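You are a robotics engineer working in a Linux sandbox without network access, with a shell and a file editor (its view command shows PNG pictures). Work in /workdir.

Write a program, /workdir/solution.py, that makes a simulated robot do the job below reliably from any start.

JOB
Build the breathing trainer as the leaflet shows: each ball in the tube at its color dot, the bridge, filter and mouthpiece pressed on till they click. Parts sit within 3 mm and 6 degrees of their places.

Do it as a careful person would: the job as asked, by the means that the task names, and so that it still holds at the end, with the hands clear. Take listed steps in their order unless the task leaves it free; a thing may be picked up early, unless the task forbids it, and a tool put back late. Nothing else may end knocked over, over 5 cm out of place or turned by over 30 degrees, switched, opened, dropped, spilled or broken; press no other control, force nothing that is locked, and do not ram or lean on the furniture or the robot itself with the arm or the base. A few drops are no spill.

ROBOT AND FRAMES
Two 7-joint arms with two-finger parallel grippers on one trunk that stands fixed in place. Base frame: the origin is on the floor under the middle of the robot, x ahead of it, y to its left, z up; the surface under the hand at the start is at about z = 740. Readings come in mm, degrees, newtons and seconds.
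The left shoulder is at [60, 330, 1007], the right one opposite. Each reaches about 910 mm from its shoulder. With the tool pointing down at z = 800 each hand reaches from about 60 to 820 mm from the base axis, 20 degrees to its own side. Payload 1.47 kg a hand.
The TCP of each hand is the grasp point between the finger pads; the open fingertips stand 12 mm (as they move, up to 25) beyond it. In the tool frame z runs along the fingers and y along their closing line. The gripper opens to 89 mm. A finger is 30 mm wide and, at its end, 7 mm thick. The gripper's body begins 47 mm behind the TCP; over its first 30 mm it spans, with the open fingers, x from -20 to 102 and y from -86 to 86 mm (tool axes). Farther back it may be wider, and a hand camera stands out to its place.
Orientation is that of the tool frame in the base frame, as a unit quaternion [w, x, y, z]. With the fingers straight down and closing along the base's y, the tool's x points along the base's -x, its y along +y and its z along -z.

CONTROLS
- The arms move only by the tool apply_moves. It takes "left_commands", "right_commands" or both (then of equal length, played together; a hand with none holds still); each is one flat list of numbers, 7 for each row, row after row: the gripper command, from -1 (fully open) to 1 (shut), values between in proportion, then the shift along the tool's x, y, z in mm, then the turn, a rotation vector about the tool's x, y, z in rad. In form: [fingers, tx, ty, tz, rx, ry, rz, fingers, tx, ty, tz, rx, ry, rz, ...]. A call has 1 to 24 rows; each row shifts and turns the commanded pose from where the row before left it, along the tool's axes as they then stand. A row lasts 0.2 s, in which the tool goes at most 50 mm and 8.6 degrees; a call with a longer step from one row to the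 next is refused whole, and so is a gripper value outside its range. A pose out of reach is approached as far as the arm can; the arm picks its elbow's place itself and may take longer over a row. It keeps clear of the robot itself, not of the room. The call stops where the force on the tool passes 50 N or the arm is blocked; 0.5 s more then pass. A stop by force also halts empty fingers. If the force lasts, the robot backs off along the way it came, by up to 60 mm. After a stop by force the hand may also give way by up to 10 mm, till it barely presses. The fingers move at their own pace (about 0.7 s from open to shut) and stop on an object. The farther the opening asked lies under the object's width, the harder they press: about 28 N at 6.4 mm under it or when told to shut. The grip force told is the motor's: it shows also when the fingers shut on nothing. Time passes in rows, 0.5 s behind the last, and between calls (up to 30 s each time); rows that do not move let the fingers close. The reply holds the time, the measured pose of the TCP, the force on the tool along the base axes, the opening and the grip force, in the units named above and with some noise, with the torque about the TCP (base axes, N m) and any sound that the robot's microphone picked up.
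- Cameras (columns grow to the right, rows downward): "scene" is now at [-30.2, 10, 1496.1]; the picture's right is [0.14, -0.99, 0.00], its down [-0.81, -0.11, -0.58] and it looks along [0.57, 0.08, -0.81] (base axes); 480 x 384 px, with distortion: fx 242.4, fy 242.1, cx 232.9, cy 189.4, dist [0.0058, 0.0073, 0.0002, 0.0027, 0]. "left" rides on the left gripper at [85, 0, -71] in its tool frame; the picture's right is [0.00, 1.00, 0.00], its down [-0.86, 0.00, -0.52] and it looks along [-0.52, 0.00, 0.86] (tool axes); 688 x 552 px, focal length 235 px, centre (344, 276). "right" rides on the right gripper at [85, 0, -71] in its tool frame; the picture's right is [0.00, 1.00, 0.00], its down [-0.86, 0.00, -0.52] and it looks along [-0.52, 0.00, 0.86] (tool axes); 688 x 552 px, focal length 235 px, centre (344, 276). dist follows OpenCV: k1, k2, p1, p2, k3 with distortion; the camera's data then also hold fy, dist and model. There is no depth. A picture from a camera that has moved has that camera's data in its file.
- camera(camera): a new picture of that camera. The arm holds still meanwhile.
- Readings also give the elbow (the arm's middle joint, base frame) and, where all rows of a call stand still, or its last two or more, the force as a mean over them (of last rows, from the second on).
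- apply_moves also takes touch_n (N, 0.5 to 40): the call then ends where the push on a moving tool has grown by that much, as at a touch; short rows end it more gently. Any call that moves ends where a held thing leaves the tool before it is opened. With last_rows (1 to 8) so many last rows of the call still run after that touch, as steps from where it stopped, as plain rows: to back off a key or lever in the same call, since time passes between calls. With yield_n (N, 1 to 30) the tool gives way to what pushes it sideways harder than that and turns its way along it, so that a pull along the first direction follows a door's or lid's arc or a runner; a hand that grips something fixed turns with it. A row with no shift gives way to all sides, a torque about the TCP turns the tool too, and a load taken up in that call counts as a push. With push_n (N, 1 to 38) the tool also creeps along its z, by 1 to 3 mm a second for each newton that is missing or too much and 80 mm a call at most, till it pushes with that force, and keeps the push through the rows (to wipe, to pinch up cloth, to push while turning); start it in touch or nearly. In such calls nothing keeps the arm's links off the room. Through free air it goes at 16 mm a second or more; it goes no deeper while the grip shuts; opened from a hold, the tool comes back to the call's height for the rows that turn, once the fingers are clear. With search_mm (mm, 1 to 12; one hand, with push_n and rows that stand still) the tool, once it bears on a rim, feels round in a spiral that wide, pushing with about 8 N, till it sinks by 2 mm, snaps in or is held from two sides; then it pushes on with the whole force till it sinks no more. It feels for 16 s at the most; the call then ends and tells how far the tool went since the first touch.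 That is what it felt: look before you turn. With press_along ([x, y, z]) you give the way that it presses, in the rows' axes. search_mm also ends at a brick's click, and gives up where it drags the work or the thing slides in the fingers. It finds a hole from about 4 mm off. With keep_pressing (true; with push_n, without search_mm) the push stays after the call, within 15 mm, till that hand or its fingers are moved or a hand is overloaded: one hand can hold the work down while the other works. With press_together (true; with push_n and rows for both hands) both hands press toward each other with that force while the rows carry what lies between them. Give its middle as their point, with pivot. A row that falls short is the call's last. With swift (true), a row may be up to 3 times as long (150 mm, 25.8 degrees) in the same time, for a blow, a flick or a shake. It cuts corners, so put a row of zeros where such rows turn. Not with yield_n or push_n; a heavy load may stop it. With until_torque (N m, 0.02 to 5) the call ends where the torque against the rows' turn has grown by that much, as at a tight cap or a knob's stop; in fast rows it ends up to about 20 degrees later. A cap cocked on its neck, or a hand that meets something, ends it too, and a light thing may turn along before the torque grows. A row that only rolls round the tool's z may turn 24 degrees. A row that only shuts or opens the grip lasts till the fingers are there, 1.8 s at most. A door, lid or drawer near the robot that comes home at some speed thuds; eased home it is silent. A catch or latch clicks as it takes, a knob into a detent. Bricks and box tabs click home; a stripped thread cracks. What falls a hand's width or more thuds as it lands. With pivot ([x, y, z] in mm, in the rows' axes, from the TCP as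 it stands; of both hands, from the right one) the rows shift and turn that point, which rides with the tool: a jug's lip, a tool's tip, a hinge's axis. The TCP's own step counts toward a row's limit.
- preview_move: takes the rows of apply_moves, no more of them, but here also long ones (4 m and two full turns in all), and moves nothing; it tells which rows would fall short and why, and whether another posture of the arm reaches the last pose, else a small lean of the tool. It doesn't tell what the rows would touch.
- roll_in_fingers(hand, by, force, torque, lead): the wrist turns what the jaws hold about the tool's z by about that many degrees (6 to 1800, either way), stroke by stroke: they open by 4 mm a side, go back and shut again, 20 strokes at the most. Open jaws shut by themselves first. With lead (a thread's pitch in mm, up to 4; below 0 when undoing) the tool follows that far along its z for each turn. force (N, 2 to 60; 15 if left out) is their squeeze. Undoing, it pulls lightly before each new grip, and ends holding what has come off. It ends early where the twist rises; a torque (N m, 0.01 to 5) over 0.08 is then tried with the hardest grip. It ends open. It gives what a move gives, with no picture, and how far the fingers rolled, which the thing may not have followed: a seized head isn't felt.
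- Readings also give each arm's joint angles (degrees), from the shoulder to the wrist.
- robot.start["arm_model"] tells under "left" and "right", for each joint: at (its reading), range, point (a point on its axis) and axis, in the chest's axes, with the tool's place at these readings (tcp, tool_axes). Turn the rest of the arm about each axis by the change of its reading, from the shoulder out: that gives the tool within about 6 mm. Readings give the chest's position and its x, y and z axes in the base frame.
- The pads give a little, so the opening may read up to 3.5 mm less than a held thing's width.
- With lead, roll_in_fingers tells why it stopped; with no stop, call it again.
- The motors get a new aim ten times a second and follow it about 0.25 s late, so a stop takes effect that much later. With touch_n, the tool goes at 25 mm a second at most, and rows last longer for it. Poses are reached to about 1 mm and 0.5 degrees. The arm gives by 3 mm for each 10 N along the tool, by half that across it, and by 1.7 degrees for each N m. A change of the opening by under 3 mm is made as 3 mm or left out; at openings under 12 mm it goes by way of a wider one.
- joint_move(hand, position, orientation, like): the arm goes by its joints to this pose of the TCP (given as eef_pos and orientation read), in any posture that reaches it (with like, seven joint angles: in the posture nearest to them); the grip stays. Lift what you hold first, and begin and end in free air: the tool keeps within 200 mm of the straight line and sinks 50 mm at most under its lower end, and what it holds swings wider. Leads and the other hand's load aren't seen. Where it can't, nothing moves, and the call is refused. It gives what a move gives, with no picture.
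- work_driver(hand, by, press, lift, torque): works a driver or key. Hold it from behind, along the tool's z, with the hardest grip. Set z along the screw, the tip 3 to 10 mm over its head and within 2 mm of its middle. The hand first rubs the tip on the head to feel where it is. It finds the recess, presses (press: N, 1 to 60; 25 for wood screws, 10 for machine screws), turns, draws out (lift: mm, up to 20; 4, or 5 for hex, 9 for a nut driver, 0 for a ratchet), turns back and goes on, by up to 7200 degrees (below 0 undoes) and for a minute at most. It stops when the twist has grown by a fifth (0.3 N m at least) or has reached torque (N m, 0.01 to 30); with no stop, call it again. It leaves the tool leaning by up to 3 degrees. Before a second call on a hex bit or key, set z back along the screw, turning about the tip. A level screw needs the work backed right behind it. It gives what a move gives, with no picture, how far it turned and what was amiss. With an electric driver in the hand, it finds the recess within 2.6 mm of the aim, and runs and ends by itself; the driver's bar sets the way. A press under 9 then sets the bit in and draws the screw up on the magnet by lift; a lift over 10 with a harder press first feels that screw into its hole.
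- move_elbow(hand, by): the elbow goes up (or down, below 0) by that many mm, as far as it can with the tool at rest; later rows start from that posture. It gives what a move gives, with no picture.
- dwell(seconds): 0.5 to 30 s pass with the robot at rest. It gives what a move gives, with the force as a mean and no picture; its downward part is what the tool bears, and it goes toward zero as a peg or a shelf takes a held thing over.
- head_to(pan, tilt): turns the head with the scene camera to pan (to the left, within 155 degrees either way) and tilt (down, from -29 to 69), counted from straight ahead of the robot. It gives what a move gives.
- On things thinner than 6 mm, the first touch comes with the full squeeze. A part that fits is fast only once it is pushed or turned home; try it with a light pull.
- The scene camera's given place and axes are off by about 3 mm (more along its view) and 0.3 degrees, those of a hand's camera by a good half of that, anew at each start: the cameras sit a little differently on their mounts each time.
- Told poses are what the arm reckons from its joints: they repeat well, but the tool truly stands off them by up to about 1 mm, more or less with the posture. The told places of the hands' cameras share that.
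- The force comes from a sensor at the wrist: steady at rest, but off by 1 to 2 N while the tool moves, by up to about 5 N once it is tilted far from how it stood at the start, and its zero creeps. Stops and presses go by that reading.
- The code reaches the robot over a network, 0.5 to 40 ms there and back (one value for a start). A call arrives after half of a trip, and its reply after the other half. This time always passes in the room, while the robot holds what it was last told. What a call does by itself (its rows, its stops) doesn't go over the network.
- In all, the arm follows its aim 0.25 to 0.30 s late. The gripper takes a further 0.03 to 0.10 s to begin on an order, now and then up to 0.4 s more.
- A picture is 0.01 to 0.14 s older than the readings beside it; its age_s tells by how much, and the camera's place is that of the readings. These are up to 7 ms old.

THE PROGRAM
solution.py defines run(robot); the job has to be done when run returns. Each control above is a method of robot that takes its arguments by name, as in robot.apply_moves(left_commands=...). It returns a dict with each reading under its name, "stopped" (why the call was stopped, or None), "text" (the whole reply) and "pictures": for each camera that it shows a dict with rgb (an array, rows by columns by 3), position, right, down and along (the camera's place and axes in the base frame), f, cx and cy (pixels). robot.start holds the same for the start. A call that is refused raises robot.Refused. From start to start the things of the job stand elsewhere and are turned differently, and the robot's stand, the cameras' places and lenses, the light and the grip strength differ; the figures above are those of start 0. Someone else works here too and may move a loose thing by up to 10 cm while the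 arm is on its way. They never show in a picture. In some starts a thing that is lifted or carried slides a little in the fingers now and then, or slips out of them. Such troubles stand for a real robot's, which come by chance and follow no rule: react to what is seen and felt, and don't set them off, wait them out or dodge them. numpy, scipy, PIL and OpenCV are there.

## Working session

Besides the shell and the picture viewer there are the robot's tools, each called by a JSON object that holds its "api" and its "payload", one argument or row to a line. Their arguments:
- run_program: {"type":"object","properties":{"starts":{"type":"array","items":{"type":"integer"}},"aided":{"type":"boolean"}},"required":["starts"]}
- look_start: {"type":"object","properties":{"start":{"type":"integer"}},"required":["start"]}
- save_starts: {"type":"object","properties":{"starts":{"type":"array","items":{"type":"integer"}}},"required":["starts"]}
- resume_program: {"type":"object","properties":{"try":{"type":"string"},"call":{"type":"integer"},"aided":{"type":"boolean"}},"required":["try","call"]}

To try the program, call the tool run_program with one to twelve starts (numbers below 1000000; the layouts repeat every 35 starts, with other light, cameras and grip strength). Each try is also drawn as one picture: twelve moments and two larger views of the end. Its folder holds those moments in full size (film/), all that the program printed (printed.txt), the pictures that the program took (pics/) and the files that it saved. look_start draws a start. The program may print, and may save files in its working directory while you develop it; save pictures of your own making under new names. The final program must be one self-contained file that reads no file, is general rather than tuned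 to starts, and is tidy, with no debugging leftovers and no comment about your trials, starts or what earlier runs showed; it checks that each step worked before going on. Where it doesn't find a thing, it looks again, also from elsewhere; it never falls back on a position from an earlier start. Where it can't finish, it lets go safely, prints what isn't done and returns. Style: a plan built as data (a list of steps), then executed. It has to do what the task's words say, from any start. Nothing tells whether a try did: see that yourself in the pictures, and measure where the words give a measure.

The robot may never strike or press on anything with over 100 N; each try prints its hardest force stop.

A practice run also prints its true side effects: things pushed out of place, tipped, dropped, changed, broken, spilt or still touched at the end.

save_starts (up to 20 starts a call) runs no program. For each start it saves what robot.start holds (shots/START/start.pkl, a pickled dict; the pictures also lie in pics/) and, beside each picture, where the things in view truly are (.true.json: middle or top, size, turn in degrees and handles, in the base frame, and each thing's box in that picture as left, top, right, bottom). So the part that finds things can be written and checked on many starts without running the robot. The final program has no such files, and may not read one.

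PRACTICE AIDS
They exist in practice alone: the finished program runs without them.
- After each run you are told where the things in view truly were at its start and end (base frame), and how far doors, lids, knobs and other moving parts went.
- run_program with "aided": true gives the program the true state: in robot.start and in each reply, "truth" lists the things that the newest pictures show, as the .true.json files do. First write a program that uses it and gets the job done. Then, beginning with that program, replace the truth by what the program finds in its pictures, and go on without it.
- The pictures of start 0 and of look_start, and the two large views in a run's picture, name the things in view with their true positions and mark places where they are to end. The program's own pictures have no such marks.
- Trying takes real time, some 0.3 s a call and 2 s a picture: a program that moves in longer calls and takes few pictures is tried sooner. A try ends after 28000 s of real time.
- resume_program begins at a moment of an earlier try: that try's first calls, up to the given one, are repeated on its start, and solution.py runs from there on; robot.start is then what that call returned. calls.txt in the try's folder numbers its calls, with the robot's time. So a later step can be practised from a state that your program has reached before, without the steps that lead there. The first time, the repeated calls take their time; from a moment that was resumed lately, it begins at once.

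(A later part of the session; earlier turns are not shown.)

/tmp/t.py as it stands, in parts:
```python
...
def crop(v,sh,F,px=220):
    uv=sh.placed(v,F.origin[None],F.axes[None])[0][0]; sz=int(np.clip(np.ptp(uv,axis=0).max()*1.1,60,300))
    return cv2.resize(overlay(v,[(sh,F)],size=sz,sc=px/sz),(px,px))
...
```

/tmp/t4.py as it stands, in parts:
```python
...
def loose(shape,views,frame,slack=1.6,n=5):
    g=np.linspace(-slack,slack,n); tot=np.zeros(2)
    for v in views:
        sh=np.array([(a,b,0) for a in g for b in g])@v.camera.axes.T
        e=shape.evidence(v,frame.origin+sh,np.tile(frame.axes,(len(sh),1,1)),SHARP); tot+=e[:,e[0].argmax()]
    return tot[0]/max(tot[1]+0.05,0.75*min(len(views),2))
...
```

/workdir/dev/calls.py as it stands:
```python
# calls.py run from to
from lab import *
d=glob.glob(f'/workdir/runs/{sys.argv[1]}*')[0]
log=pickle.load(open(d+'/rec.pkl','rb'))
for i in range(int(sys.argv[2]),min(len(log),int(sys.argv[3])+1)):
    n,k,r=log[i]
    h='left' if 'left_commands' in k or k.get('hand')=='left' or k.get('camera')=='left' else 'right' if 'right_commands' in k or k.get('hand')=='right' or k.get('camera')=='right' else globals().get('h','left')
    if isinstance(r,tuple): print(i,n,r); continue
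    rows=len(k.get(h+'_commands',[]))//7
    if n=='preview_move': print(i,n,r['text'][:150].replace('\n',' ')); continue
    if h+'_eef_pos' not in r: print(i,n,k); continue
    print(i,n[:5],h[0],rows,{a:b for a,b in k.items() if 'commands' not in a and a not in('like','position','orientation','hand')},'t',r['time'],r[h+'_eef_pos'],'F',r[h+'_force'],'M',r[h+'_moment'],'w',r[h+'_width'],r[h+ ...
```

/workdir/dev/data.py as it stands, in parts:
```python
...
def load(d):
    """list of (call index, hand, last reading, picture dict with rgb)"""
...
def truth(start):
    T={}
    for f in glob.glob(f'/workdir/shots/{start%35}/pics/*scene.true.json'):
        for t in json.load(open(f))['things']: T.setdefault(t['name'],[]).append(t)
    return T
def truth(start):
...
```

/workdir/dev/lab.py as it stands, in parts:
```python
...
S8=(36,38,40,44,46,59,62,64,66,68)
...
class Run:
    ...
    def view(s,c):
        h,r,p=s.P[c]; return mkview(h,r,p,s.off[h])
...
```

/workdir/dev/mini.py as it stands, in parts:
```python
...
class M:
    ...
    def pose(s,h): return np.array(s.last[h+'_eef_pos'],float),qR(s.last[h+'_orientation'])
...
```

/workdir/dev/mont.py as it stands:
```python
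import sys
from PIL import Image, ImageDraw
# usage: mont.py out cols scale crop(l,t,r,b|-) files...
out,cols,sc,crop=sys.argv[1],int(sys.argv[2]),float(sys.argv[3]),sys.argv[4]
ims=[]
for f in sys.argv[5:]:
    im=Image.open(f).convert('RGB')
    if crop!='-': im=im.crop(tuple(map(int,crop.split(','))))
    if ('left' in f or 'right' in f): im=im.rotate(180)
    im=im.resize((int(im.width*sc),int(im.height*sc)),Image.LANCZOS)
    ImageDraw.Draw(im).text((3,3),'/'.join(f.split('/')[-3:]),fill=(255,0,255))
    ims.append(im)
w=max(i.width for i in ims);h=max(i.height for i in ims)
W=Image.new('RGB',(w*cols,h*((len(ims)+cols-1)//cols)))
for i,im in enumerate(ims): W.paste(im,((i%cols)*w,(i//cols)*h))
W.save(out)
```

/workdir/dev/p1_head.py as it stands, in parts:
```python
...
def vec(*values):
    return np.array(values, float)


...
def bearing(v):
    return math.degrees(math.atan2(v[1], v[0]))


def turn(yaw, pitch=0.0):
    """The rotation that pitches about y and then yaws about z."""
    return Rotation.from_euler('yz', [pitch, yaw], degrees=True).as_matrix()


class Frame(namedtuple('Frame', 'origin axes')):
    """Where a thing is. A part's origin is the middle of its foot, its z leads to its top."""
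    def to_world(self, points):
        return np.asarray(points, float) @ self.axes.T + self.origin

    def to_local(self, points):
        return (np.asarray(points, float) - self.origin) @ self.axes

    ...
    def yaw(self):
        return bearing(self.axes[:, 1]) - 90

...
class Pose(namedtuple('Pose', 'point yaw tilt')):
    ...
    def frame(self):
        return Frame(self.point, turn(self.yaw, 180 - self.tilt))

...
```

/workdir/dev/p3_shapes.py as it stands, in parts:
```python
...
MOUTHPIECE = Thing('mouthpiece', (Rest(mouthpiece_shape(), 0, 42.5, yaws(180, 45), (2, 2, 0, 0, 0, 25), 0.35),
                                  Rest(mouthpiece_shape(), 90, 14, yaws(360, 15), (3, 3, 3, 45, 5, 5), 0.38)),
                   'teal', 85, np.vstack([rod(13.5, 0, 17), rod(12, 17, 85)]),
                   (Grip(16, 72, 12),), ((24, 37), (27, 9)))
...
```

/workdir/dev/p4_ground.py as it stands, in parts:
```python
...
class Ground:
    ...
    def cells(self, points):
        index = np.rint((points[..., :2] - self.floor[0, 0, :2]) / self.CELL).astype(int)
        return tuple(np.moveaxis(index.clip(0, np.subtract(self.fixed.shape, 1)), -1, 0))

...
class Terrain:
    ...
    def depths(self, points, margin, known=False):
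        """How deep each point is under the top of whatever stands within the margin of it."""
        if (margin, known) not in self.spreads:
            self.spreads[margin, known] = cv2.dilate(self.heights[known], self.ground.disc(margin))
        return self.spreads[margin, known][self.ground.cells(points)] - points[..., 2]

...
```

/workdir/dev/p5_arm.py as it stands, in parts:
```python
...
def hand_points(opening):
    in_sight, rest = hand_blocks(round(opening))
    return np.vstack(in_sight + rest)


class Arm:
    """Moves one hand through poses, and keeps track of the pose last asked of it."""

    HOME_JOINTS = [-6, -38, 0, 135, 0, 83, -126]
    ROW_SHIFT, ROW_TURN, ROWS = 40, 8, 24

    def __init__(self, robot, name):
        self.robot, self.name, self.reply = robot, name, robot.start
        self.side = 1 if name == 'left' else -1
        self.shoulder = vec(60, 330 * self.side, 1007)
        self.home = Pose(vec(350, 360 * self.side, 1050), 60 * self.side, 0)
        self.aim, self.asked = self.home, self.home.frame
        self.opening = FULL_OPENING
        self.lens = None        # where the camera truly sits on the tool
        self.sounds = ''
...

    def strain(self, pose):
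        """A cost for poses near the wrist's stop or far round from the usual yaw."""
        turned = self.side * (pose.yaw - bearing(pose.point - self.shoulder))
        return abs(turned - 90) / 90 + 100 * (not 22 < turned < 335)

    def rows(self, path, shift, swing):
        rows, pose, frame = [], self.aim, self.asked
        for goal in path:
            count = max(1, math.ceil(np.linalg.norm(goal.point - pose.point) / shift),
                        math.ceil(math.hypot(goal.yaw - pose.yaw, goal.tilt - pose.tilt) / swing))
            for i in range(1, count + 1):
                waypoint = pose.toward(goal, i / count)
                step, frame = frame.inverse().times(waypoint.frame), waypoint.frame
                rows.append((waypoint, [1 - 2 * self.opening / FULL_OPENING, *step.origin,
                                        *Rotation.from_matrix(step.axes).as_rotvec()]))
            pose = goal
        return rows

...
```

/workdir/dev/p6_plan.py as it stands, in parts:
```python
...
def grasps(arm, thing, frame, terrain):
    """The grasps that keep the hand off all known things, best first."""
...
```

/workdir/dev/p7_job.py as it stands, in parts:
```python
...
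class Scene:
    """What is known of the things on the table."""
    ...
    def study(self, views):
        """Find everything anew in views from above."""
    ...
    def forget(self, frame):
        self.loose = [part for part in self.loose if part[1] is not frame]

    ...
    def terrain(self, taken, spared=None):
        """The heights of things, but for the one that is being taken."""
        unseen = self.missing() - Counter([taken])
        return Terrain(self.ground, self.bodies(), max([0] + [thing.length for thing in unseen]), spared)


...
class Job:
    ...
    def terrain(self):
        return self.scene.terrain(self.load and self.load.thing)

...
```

View /tmp/m.png

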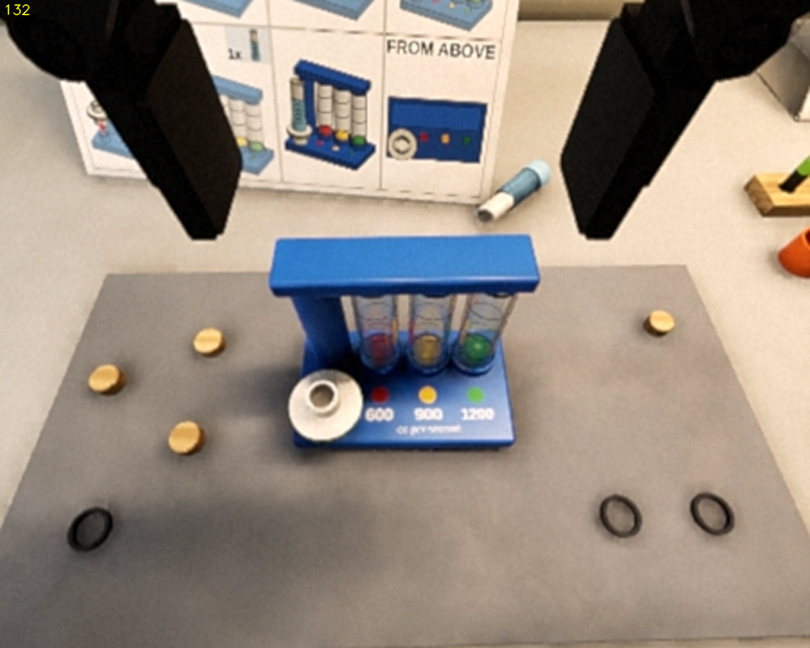

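{"api": "resume_program", "payload": {
  "try": "runs/011_start72",
  "call": 268
}}

```text
start 72: the program ran to its end; ended at 429 s after 106 calls; force stops 0; side effects: none; picture: runs/013_start72/film.png
truly, at the start (base frame, mm): air tube middle [534.0, 66.0, 801.0], turned -135.0 degrees; float ball middle [337.0, -203.0, 760.0], turned 123.0 degrees; air tube middle [470.0, 190.0, 801.0], turned -90.0 degrees; float ball middle [326.0, 166.0, 760.0], turned -104.0 degrees; air tube middle [430.0, 83.0, 801.0], turned 88.0 degrees; float ball middle [291.0, -112.0, 751.0], turned 63.0 degrees; top bridge middle [351.0, 36.0, 759.0], turned -100.0 degrees; air filter middle [410.0, -160.0, 768.0], turned -166.0 degrees; hose mouthpiece middle [533.0, -205.0, 762.0], turned 110.0 degrees; trainer base middle [458.0, -30.0, 809.0], turned -90.0 degrees; trainer kit board middle [440.0, -30.0, 750.0], turned -90.0 degrees; breathing trainer leaflet middle [778.0, 75.0, 873.0], turned -97.0 degrees
truly, at the end (base frame, mm): air tube middle [480.0, -49.0, 817.0], turned -107.0 degrees; float ball middle [480.0, -15.0, 776.0], turned 150.0 degrees; air tube middle [479.0, -83.0, 818.0], turned -76.0 degrees; float ball middle [479.0, -49.0, 776.0], turned -139.0 degrees; air tube middle [481.0, -15.0, 818.0], turned 114.0 degrees; float ball middle [479.0, -84.0, 776.0], turned 63.0 degrees; top bridge middle [480.0, -32.0, 873.0], turned -90.0 degrees; air filter middle [437.0, 20.0, 785.0], turned -107.0 degrees; hose mouthpiece middle [664.0, -146.0, 752.0], turned -140.0 degrees; day cup middle [510.0, -424.0, 755.0], turned -90.0 degrees; day cup middle [510.0, -497.0, 755.0], turned -90.0 degrees; day cup middle [580.0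, -403.0, 755.0], turned -90.0 degrees; day cup middle [580.0, -475.0, 755.0], turned -90.0 degrees; day cup middle [510.0, -570.0, 755.0], turned -90.0 degrees; day cup middle [580.0, -547.0, 755.0], turned -90.0 degrees; timer battery middle [660.0, -417.0, 769.0], turned -90.0 degrees
mouthpiece on the filter: the right arm fell short
mouthpiece on the filter: the right arm fell short
mouthpiece on the filter: the right arm fell short
mouthpiece on the filter: the right arm fell short
mouthpiece on the filter: the right arm fell short
mouthpiece on the filter: the right arm fell short
in doubt: tube at the red dot
in doubt: tube at the yellow dot
not done: mouthpiece on the filter
```

```bash
cd /workdir && cut -c1-200 runs/013_start72/dbg.txt | sed -n 1,26p; dev/py dev/calls.py 013 23 34; python - <<'E'
import pickle
log=pickle.load(open('/workdir/runs/013_start72/rec.pkl','rb'))
for i in range(24,32):
    n,k,r=log[i]
    if n=='apply_moves': print(i,r['text'][:900])
E
```

```text
[3] overview [486.48 -61.03 749.  ] 0.24 [436.44 -29.56 749.  ] 0.6
[3] leaflet [681.53  87.29 740.  ] -8.07 0.89
[6] travel left [ 376.44   80.44 1000.  ] 35.0 0 [  12.9  -15.4   22.8  126.2    6.2   68.  -112.2]
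[10] travel left [ 436.44  230.44 1000.  ] 35.0 0 [   5.8  -16.5    8.3  128.2    2.5   68.4 -132.1]
[12] lens left [ 1.2  -0.56  0.76]
[13] travel left [ 350.  360. 1050.] 60 0 [  -6.3  -36.9    0.2  135.8    0.2   81.5 -126.2]
[17] travel right [ 376.44 -139.56 1000.  ] -35.0 0 [  12.7  -21.5   15.9  131.8    6.3   69.2 -119.6]
[21] travel right [ 436.44 -289.56 1000.  ] -35.0 0 [   3.4  -18.6    2.6  130.3    1.    68.4 -139.4]
[23] lens right [ 1.37 -1.92  0.55]
[23] base [459.3  -29.53 749.  ] -1.13 0.48
[23]   found mouthpiece [ 665.64 -145.56  752.69] 87.83 0.55
[23] survey [('mouthpiece', [666.0, -146.0, 753.0], 88)]
[28] grasp mouthpiece right cost 69.93 [ 691.85 -172.37  771.75] -45.65 -25 35 [-4.94  0.   20.12] refused 4
[29] SETBACK the right arm fell short
[33] SETBACK the right arm fell short
[37] travel right [ 378.69 -138.24 1000.  ] -35.0 0 [  19.5  -20.1    9.9  131.3    4.2   68.8 -117.8]
[41] travel right [ 438.69 -288.24 1000.  ] -35.0 0 [  11.7  -18.3   -4.9  130.    -1.7   68.2 -137.6]
[44] travel right [ 350. -360. 1050.] -60 0 [   3.2  -37.4   -6.7  135.7   -3.9   81.5 -121.4]
[48] travel left [ 378.69   81.76 1000.  ] 35.0 0 [  10.3  -15.6   24.9  126.     7.1   68.2 -113. ]
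[52] travel left [ 438.69  231.76 1000.  ] 35.0 0 [   3.2  -15.9   10.5  127.5    2.8   68.5 -132.7]
[54] base [459.55 -30.03 749.  ] -1.15 0.51
[54]   found mouthpiece [ 665.31 -145.53  752.73] 87.64 0.56
[54] survey [('mouthpiece', [665.0, -146.0, 753.0], 88)]
[61] grasp mouthpiece right cost 78.07 [ 691.49 -172.37  771.68] -45.71 -25 35 [-4.94  0.   20.12] refused 6
[62] travel left [ 350.  360. 1050.] 60 0 [  -8.1  -37.2    1.3  136.1    1.2   80.9 -127.6]
[64] SETBACK the right arm fell short
23 camera {'camera': 'right'}
24 preview_move right hand would fall short: row 1, 2 (row 1: the arm is stretched; short by 44.0 mm and 7.0 degrees; no clear posture reaches the last pose from here
25 preview_move right hand would fall short: row 1, 2 (row 1: the arm is stretched; short by 22.0 mm and 3.0 degrees; no clear posture reaches the last pose from here
26 preview_move right hand would fall short: row 3, 4, 5 (row 3: the arm is stretched; short by 20.0 mm and 12.0 degrees; no clear posture reaches the last pose from 
27 preview_move right hand would fall short: row 2, 3 (row 2: the arm is stretched; short by 63.0 mm and 12.0 degrees; no clear posture reaches the last pose from her
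28 preview_move every row is in reach
29 apply r 8 {} t 353.9 [674.2, -180.6, 974.4] F [0.0, 0.8, -0.1] M [-0.12, 0.02, 0.03] w 70.1 0.0  
30 apply r 3 {} t 355.4 [674.1, -180.5, 974.7] F [0.0, 1.2, 0.4] M [-0.2, 0.0, 0.05] w 70.1 0.1  
31 apply r 1 {} t 356.3 [674.1, -180.7, 975.1] F [0.0, 0.9, -0.1] M [-0.14, 0.01, 0.03] w 89.0 0.1  
32 preview_move every row is in reach
33 apply r 8 {} t 358.8 [377.4, -139.0, 974.4] F [-0.3, 0.9, -0.2] M [-0.14, -0.04, 0.01] w 89.0 0.1  
34 apply r 3 {} t 359.9 [378.1, -138.9, 999.7] F [0.0, 0.9, -0.1] M [-0.13, 0.0, 0.01] w 89.0 0.1  
29 time: 353.9
left_eef_pos: [349.8, 359.5, 1049.9]
left_orientation: [-0.003, -0.5, 0.866, 0.0]
left_force: [-0.3, -0.3, -0.1]
left_moment: [0.05, -0.04, 0.0]
left_width: 89.0
left_gripper_force: 0.1
left_joint angles: [-6.2, -36.8, 0.2, 135.6, 0.3, 81.5, -126.1]
left_elbow: [-73.0, 314.9, 1273.2]
right_eef_pos: [674.2, -180.6, 974.4]
right_orientation: [-0.185, 0.374, 0.906, 0.078]
right_force: [0.0, 0.8, -0.1]
right_moment: [-0.12, 0.02, 0.03]
right_width: 70.1
right_gripper_force: 0.0
right_joint angles: [4.6, 61.3, 6.6, 22.3, 13.7, 110.1, -123.5]
right_elbow: [341.1, -301.2, 1102.1]
right hand out of reach, approached as far as the arm can: row 8 (row 8: the arm is stretched; short by 20.0 mm and 2.0 degrees)
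right joints allow a turn about the tool's z of: [300.0, -50.0]
chest position: [-0.0, -0.1, 1006.9]
chest axes: [[1.0, 0.0, 0.0], [0.0, 1.0, 0.0], [0.0, 0.0, 1.0]]
head pan, tilt
30 time: 355.4
left_eef_pos: [349.7, 359.5, 1049.9]
left_orientation: [-0.003, -0.5, 0.866, 0.0]
left_force: [-0.1, -0.4, -0.2]
left_moment: [0.06, -0.02, 0.0]
left_width: 89.0
left_gripper_force: 0.1
left_joint angles: [-6.2, -36.8, 0.2, 135.6, 0.3, 81.5, -126.1]
left_elbow: [-73.0, 314.9, 1273.2]
right_eef_pos: [674.1, -180.5, 974.7]
right_orientation: [-0.184, 0.374, 0.906, 0.079]
right_force: [0.0, 1.2, 0.4]
right_moment: [-0.2, 0.0, 0.05]
right_width: 70.1
right_gripper_force: 0.1
right_joint angles: [4.7, 63.3, 7.3, 18.5, 13.0, 111.6, -122.9]
right_elbow: [344.0, -299.9, 1092.0]
right hand out of reach, approached as far as the arm can: row 1 (row 1: the arm is stretched; short by 8.0 mm and 0.0 degrees)
right joints allow a turn about the tool's z of: [300.0, -50.0]
chest position: [-0.1, -0.1, 1006.9]
chest axes: [[1.0, 0.0, 0.0001], [0.0, 1.0, 0.0], [-0.0001, 0.0, 1.0]]
head pan, t
31 time: 356.3
left_eef_pos: [349.8, 359.5, 1049.9]
left_orientation: [-0.003, -0.5, 0.866, 0.0]
left_force: [-0.4, -0.3, -0.3]
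left_mean force: [-0.28, -0.43, -0.32]
left_moment: [0.05, -0.06, 0.0]
left_width: 89.0
left_gripper_force: 0.2
left_joint angles: [-6.2, -36.8, 0.2, 135.6, 0.3, 81.5, -126.1]
left_elbow: [-73.0, 314.9, 1273.2]
right_eef_pos: [674.1, -180.7, 975.1]
right_orientation: [-0.184, 0.374, 0.906, 0.079]
right_force: [0.0, 0.9, -0.1]
right_mean force: [0.01, 0.91, -0.02]
right_moment: [-0.14, 0.01, 0.03]
right_width: 89.0
right_gripper_force: 0.1
right_joint angles: [4.7, 63.3, 7.3, 18.6, 13.1, 111.6, -122.9]
right_elbow: [344.0, -299.9, 1092.0]
right joints allow a turn about the tool's z of: [300.0, -50.0]
chest position: [-0.0, -0.1, 1006.9]
chest axes: [[1.0, 0.0, 0.0], [0.0, 1.0, 0.0], [0.0, 0.0, 1.0]]
head pan, tilt: [-3.7, 57.1]
```

```bash
cd /workdir && ls runs/006_start2 runs/006_start2/film runs/011_start72/film; dev/py dev/mont.py /tmp/m.png 4 1.5 170,130,380,260 runs/011_start72/film/*0[0-3]*  runs/006_start2/film/*0[0-1]* runs/006_start2/film/*1[0-1]* 2>&1 | tail -3
```

```text
runs/006_start2:
calls.txt
film
film.png
pics
printed.txt
solution.py

runs/006_start2/film:
00_0s.png
01_16s.png
02_29s.png
03_45s.png
04_62s.png
05_79s.png
06_90s.png
07_108s.png
08_129s.png
09_152s.png
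10_170s.png
11_195s.png

runs/011_start72/film:
00_0s.png
01_19s.png
02_45s.png
03_71s.png
04_95s.png
05_122s.png
06_144s.png
07_184s.png
08_229s.png
09_286s.png
10_335s.png
11_407s.png
```

```bash
cd /workdir && python - <<'E'
from PIL import Image, ImageDraw
import glob
fs=sorted(glob.glob('runs/011_start72/film/*'))[:4]+[sorted(glob.glob('runs/006_start2/film/*'))[i] for i in (0,1,4,11)]
W=Image.new('RGB',(1280,480))
for i,f in enumerate(fs):
    im=Image.open(f).convert('RGB'); w,h=im.size
    im=im.crop((int(w*.35),int(h*.33),int(w*.72),int(h*.33+w*.37*.75))).resize((320,240),Image.BICUBIC); ImageDraw.Draw(im).text((2,2),f[5:],fill=(255,0,0)); W.paste(im,(i%4*320,i//4*240))
W.save('/tmp/m.png')
E
```

```text
(no output)
```

View /tmp/m.png

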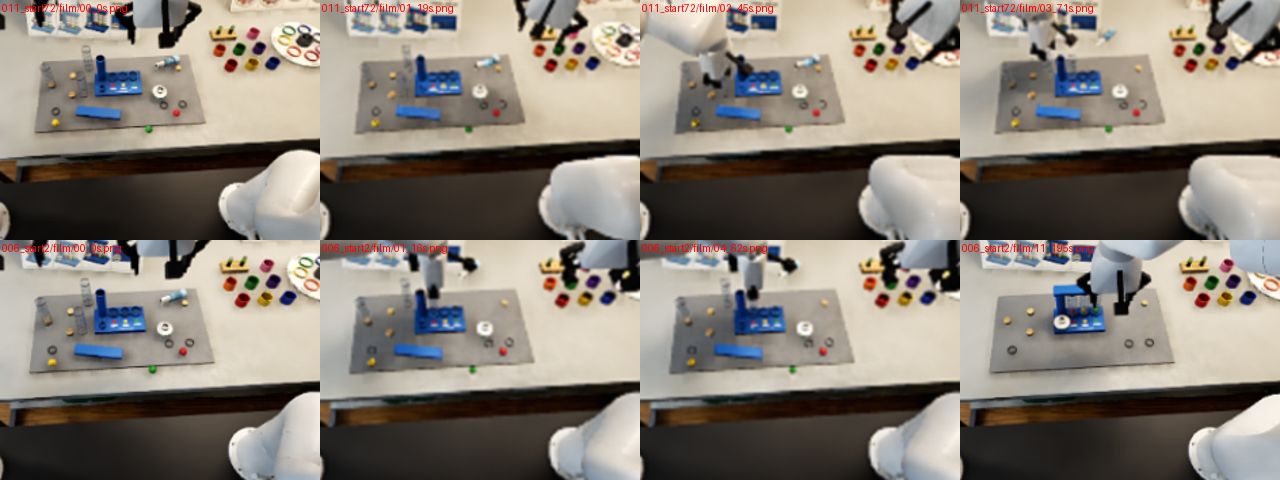

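```bash
cd /workdir && cat > /tmp/t8.py <<'E'
from lab import *
for s in S8:
    log=pickle.load(open(f'/workdir/runs/008_start{s}/rec.pkl','rb')); t=0; seen={}
    for n,k,r in log:
        if not isinstance(r,dict): continue
        t=r.get('time',t)
        for x in r.get('truth',[]):
            if x['name'] in('hose mouthpiece','air filter','top bridge','air tube','float ball','trainer base'):
                c=tuple(np.round(x['centre']).astype(int).tolist()); L=seen.setdefault(x['name'],[])
                if not any(np.linalg.norm(np.subtract(c,d))<3 for d,_ in L): L.append((c,t))
    print(s,'T',t,{k:v for k,v in seen.items() if len(v)>(3 if k in('air tube','float ball') else 1)})
for s in range(35):
    T=truth(s); b=np.array(T['trainer base'][0]['centre'])
    m=T.get('hose mouthpiece',[{}])[0]
    print(s,b[:2],'mouth',np.subtract(m.get('centre',b),(*b[:2],0)),m.get('turn'),m.get('tilt'),end=' | ' if s%2==0 else '\n')
E
dev/py /tmp/t8.py
```

```text
36 T 37.5 {}
38 T 31.0 {}
40 T 32.1 {}
44 T 29.9 {}
46 T 33.0 {}
59 T 29.4 {}
62 T 28.1 {}
64 T 32.3 {}
66 T 27.2 {}
68 T 31.3 {}
0 [508.  20.] mouth [  82. -171.  762.] None 91 | 1 [408. 120.] mouth [  92. -172.  762.] None 91
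2 [458. -30.] mouth [  75. -175.  762.] None 91 | 3 [458.  20.] mouth [  52. -210.  791.] None 0
4 [408. 120.] mouth [  19. -216.  762.] None 91 | 5 [408.  70.] mouth [ 125. -263.  759.] None 82
6 [408.  20.] mouth [  58. -254.  761.] None 90 | 7 [408.  70.] mouth [ 101. -217.  762.] None 91
8 [458. -80.] mouth [ 125. -154.  760.] None 82 | 9 [458. 120.] mouth [  64. -306.  753.] None 91
10 [458. -30.] mouth [ 114. -137.  761.] None 90 | 11 [508.  20.] mouth [ 163. -213.  753.] None 91
12 [408.  20.] mouth [  80. -217.  762.] None 92 | 13 [508.  70.] mouth [  53. -162.  762.] None 91
14 [408.  20.] mouth [  67. -239.  761.] None 90 | 15 [458.  70.] mouth [  57. -301.  753.] None 92
16 [408. -80.] mouth [  83. -180.  762.] None 91 | 17 [458. -80.] mouth [  27. -267.  760.] None 82
18 [458. -30.] mouth [  70. -166.  761.] None 93 | 19 [408.  70.] mouth [  52. -210.  791.] None 0
20 [408. -80.] mouth [ 140. -272.  753.] None 92 | 21 [408.  20.] mouth [  73. -276.  757.] None 85
22 [408.  70.] mouth [  25. -246.  762.] None 91 | 23 [408.  20.] mouth [ 113. -187.  761.] None 93
24 [458. -30.] mouth [ 150. -167.  758.] None 97 | 25 [408. -80.] mouth [  71. -305.  753.] None 92
26 [408. -30.] mouth [  58. -309.  753.] None 91 | 27 [458. -30.] mouth [  47. -166.  762.] None 92
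28 [408. -80.] mouth [  44. -243.  762.] None 91 | 29 [608.  20.] mouth [  81. -285.  753.] None 92
30 [458. -30.] mouth [  79. -201.  762.] None 91 | 31 [408.  20.] mouth [  89. -253.  762.] None 91
32 [408.  20.] mouth [  21. -233.  762.] None 91 | 33 [408. -80.] mouth [  29. -280.  757.] None 102
34 [408.  20.] mouth [ 108. -285.  753.] None 91 | 
```

```bash
cd /workdir && python - <<'E'
p='dev/p5_arm.py';s=open(p).read()
a=s.index("    def strain(self"); b=s.index("    def rows(")
s=s[:a]+'''    def stretch(self, pose):
        """How far from the shoulder the wrist has to be."""
        x, y, z = pose.frame.to_local(self.shoulder)
        return math.hypot(z + self.WRIST_BEHIND, math.hypot(x, y) - self.WRIST_ASIDE)

    def strain(self, pose):
        """A cost for poses near the end of the arm's reach or the wrist's stop, or far from the usual yaw."""
        turned, stretch = self.side * (pose.yaw - bearing(pose.point - self.shoulder)), self.stretch(pose)
        return abs(turned - 90) / 90 + max(0, stretch - 580) / 8 + 100 * (not 22 < turned < 335 or stretch > 640)

'''+s[b:]
s=s.replace("    ROW_SHIFT, ROW_TURN, ROWS = 40, 8, 24\n","    ROW_SHIFT, ROW_TURN, ROWS = 40, 8, 24\n    WRIST_BEHIND, WRIST_ASIDE = 247, 76\n")
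open(p,'w').write(s)
E
cat > /tmp/t9.py <<'E'
from lab import *
R=Run('013'); V=[R.view(c) for c in (8,12,19,23)]
S=Scene(Frame(vec(460,-31,749),np.eye(3)),Frame(vec(437,-30,749),np.eye(3)),Frame(vec(681.5,87.3,740),turn(-8.07)))
S.done=S.plan[:8]; S.study(V); f=S.loose[0][1]; print(f); S.forget(f); T=S.terrain(MOUTHPIECE,f.to_world(MOUTHPIECE.body))
class Rb: start={}
arm=Arm(Rb,'right')
for g in grasps(arm,MOUTHPIECE,f,T)[:14]:
    pts=g.pose.frame.to_world(hand_points(g.opening))
    print(round(g.cost),g.pose.point,round(g.pose.yaw),g.pose.tilt,g.opening,round(arm.stretch(g.pose)),[round(T.depths(pts,m,True).max()) for m in (0,2,4,8,14)],[(T.depths(pts,m)>-1).sum() for m in (0,4)])
H=T.heights[False]; im=cv2.applyColorMap(((H-740).clip(0,127)*2).astype(np.uint8),cv2.COLORMAP_TURBO)[...,::-1].copy()
im[S.ground.cells(f.to_world(MOUTHPIECE.body))]=255
Image.fromarray(cv2.resize(im[::-1,::-1],None,fx=2,fy=2,interpolation=0)).save('/tmp/m.png')
E
dev/py /tmp/t9.py
```

```text
Frame(origin=array([ 695.31, -175.95,  751.12]), axes=array([[-0.51, -0.5 , -0.7 ],
       [-0.46, -0.53,  0.71],
       [-0.73,  0.69,  0.04]]))
77 [ 691.83 -172.39  771.78] -46 -25 35 636 [-3, -3, 72, 88, 109] [np.int64(43), np.int64(137)]
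```

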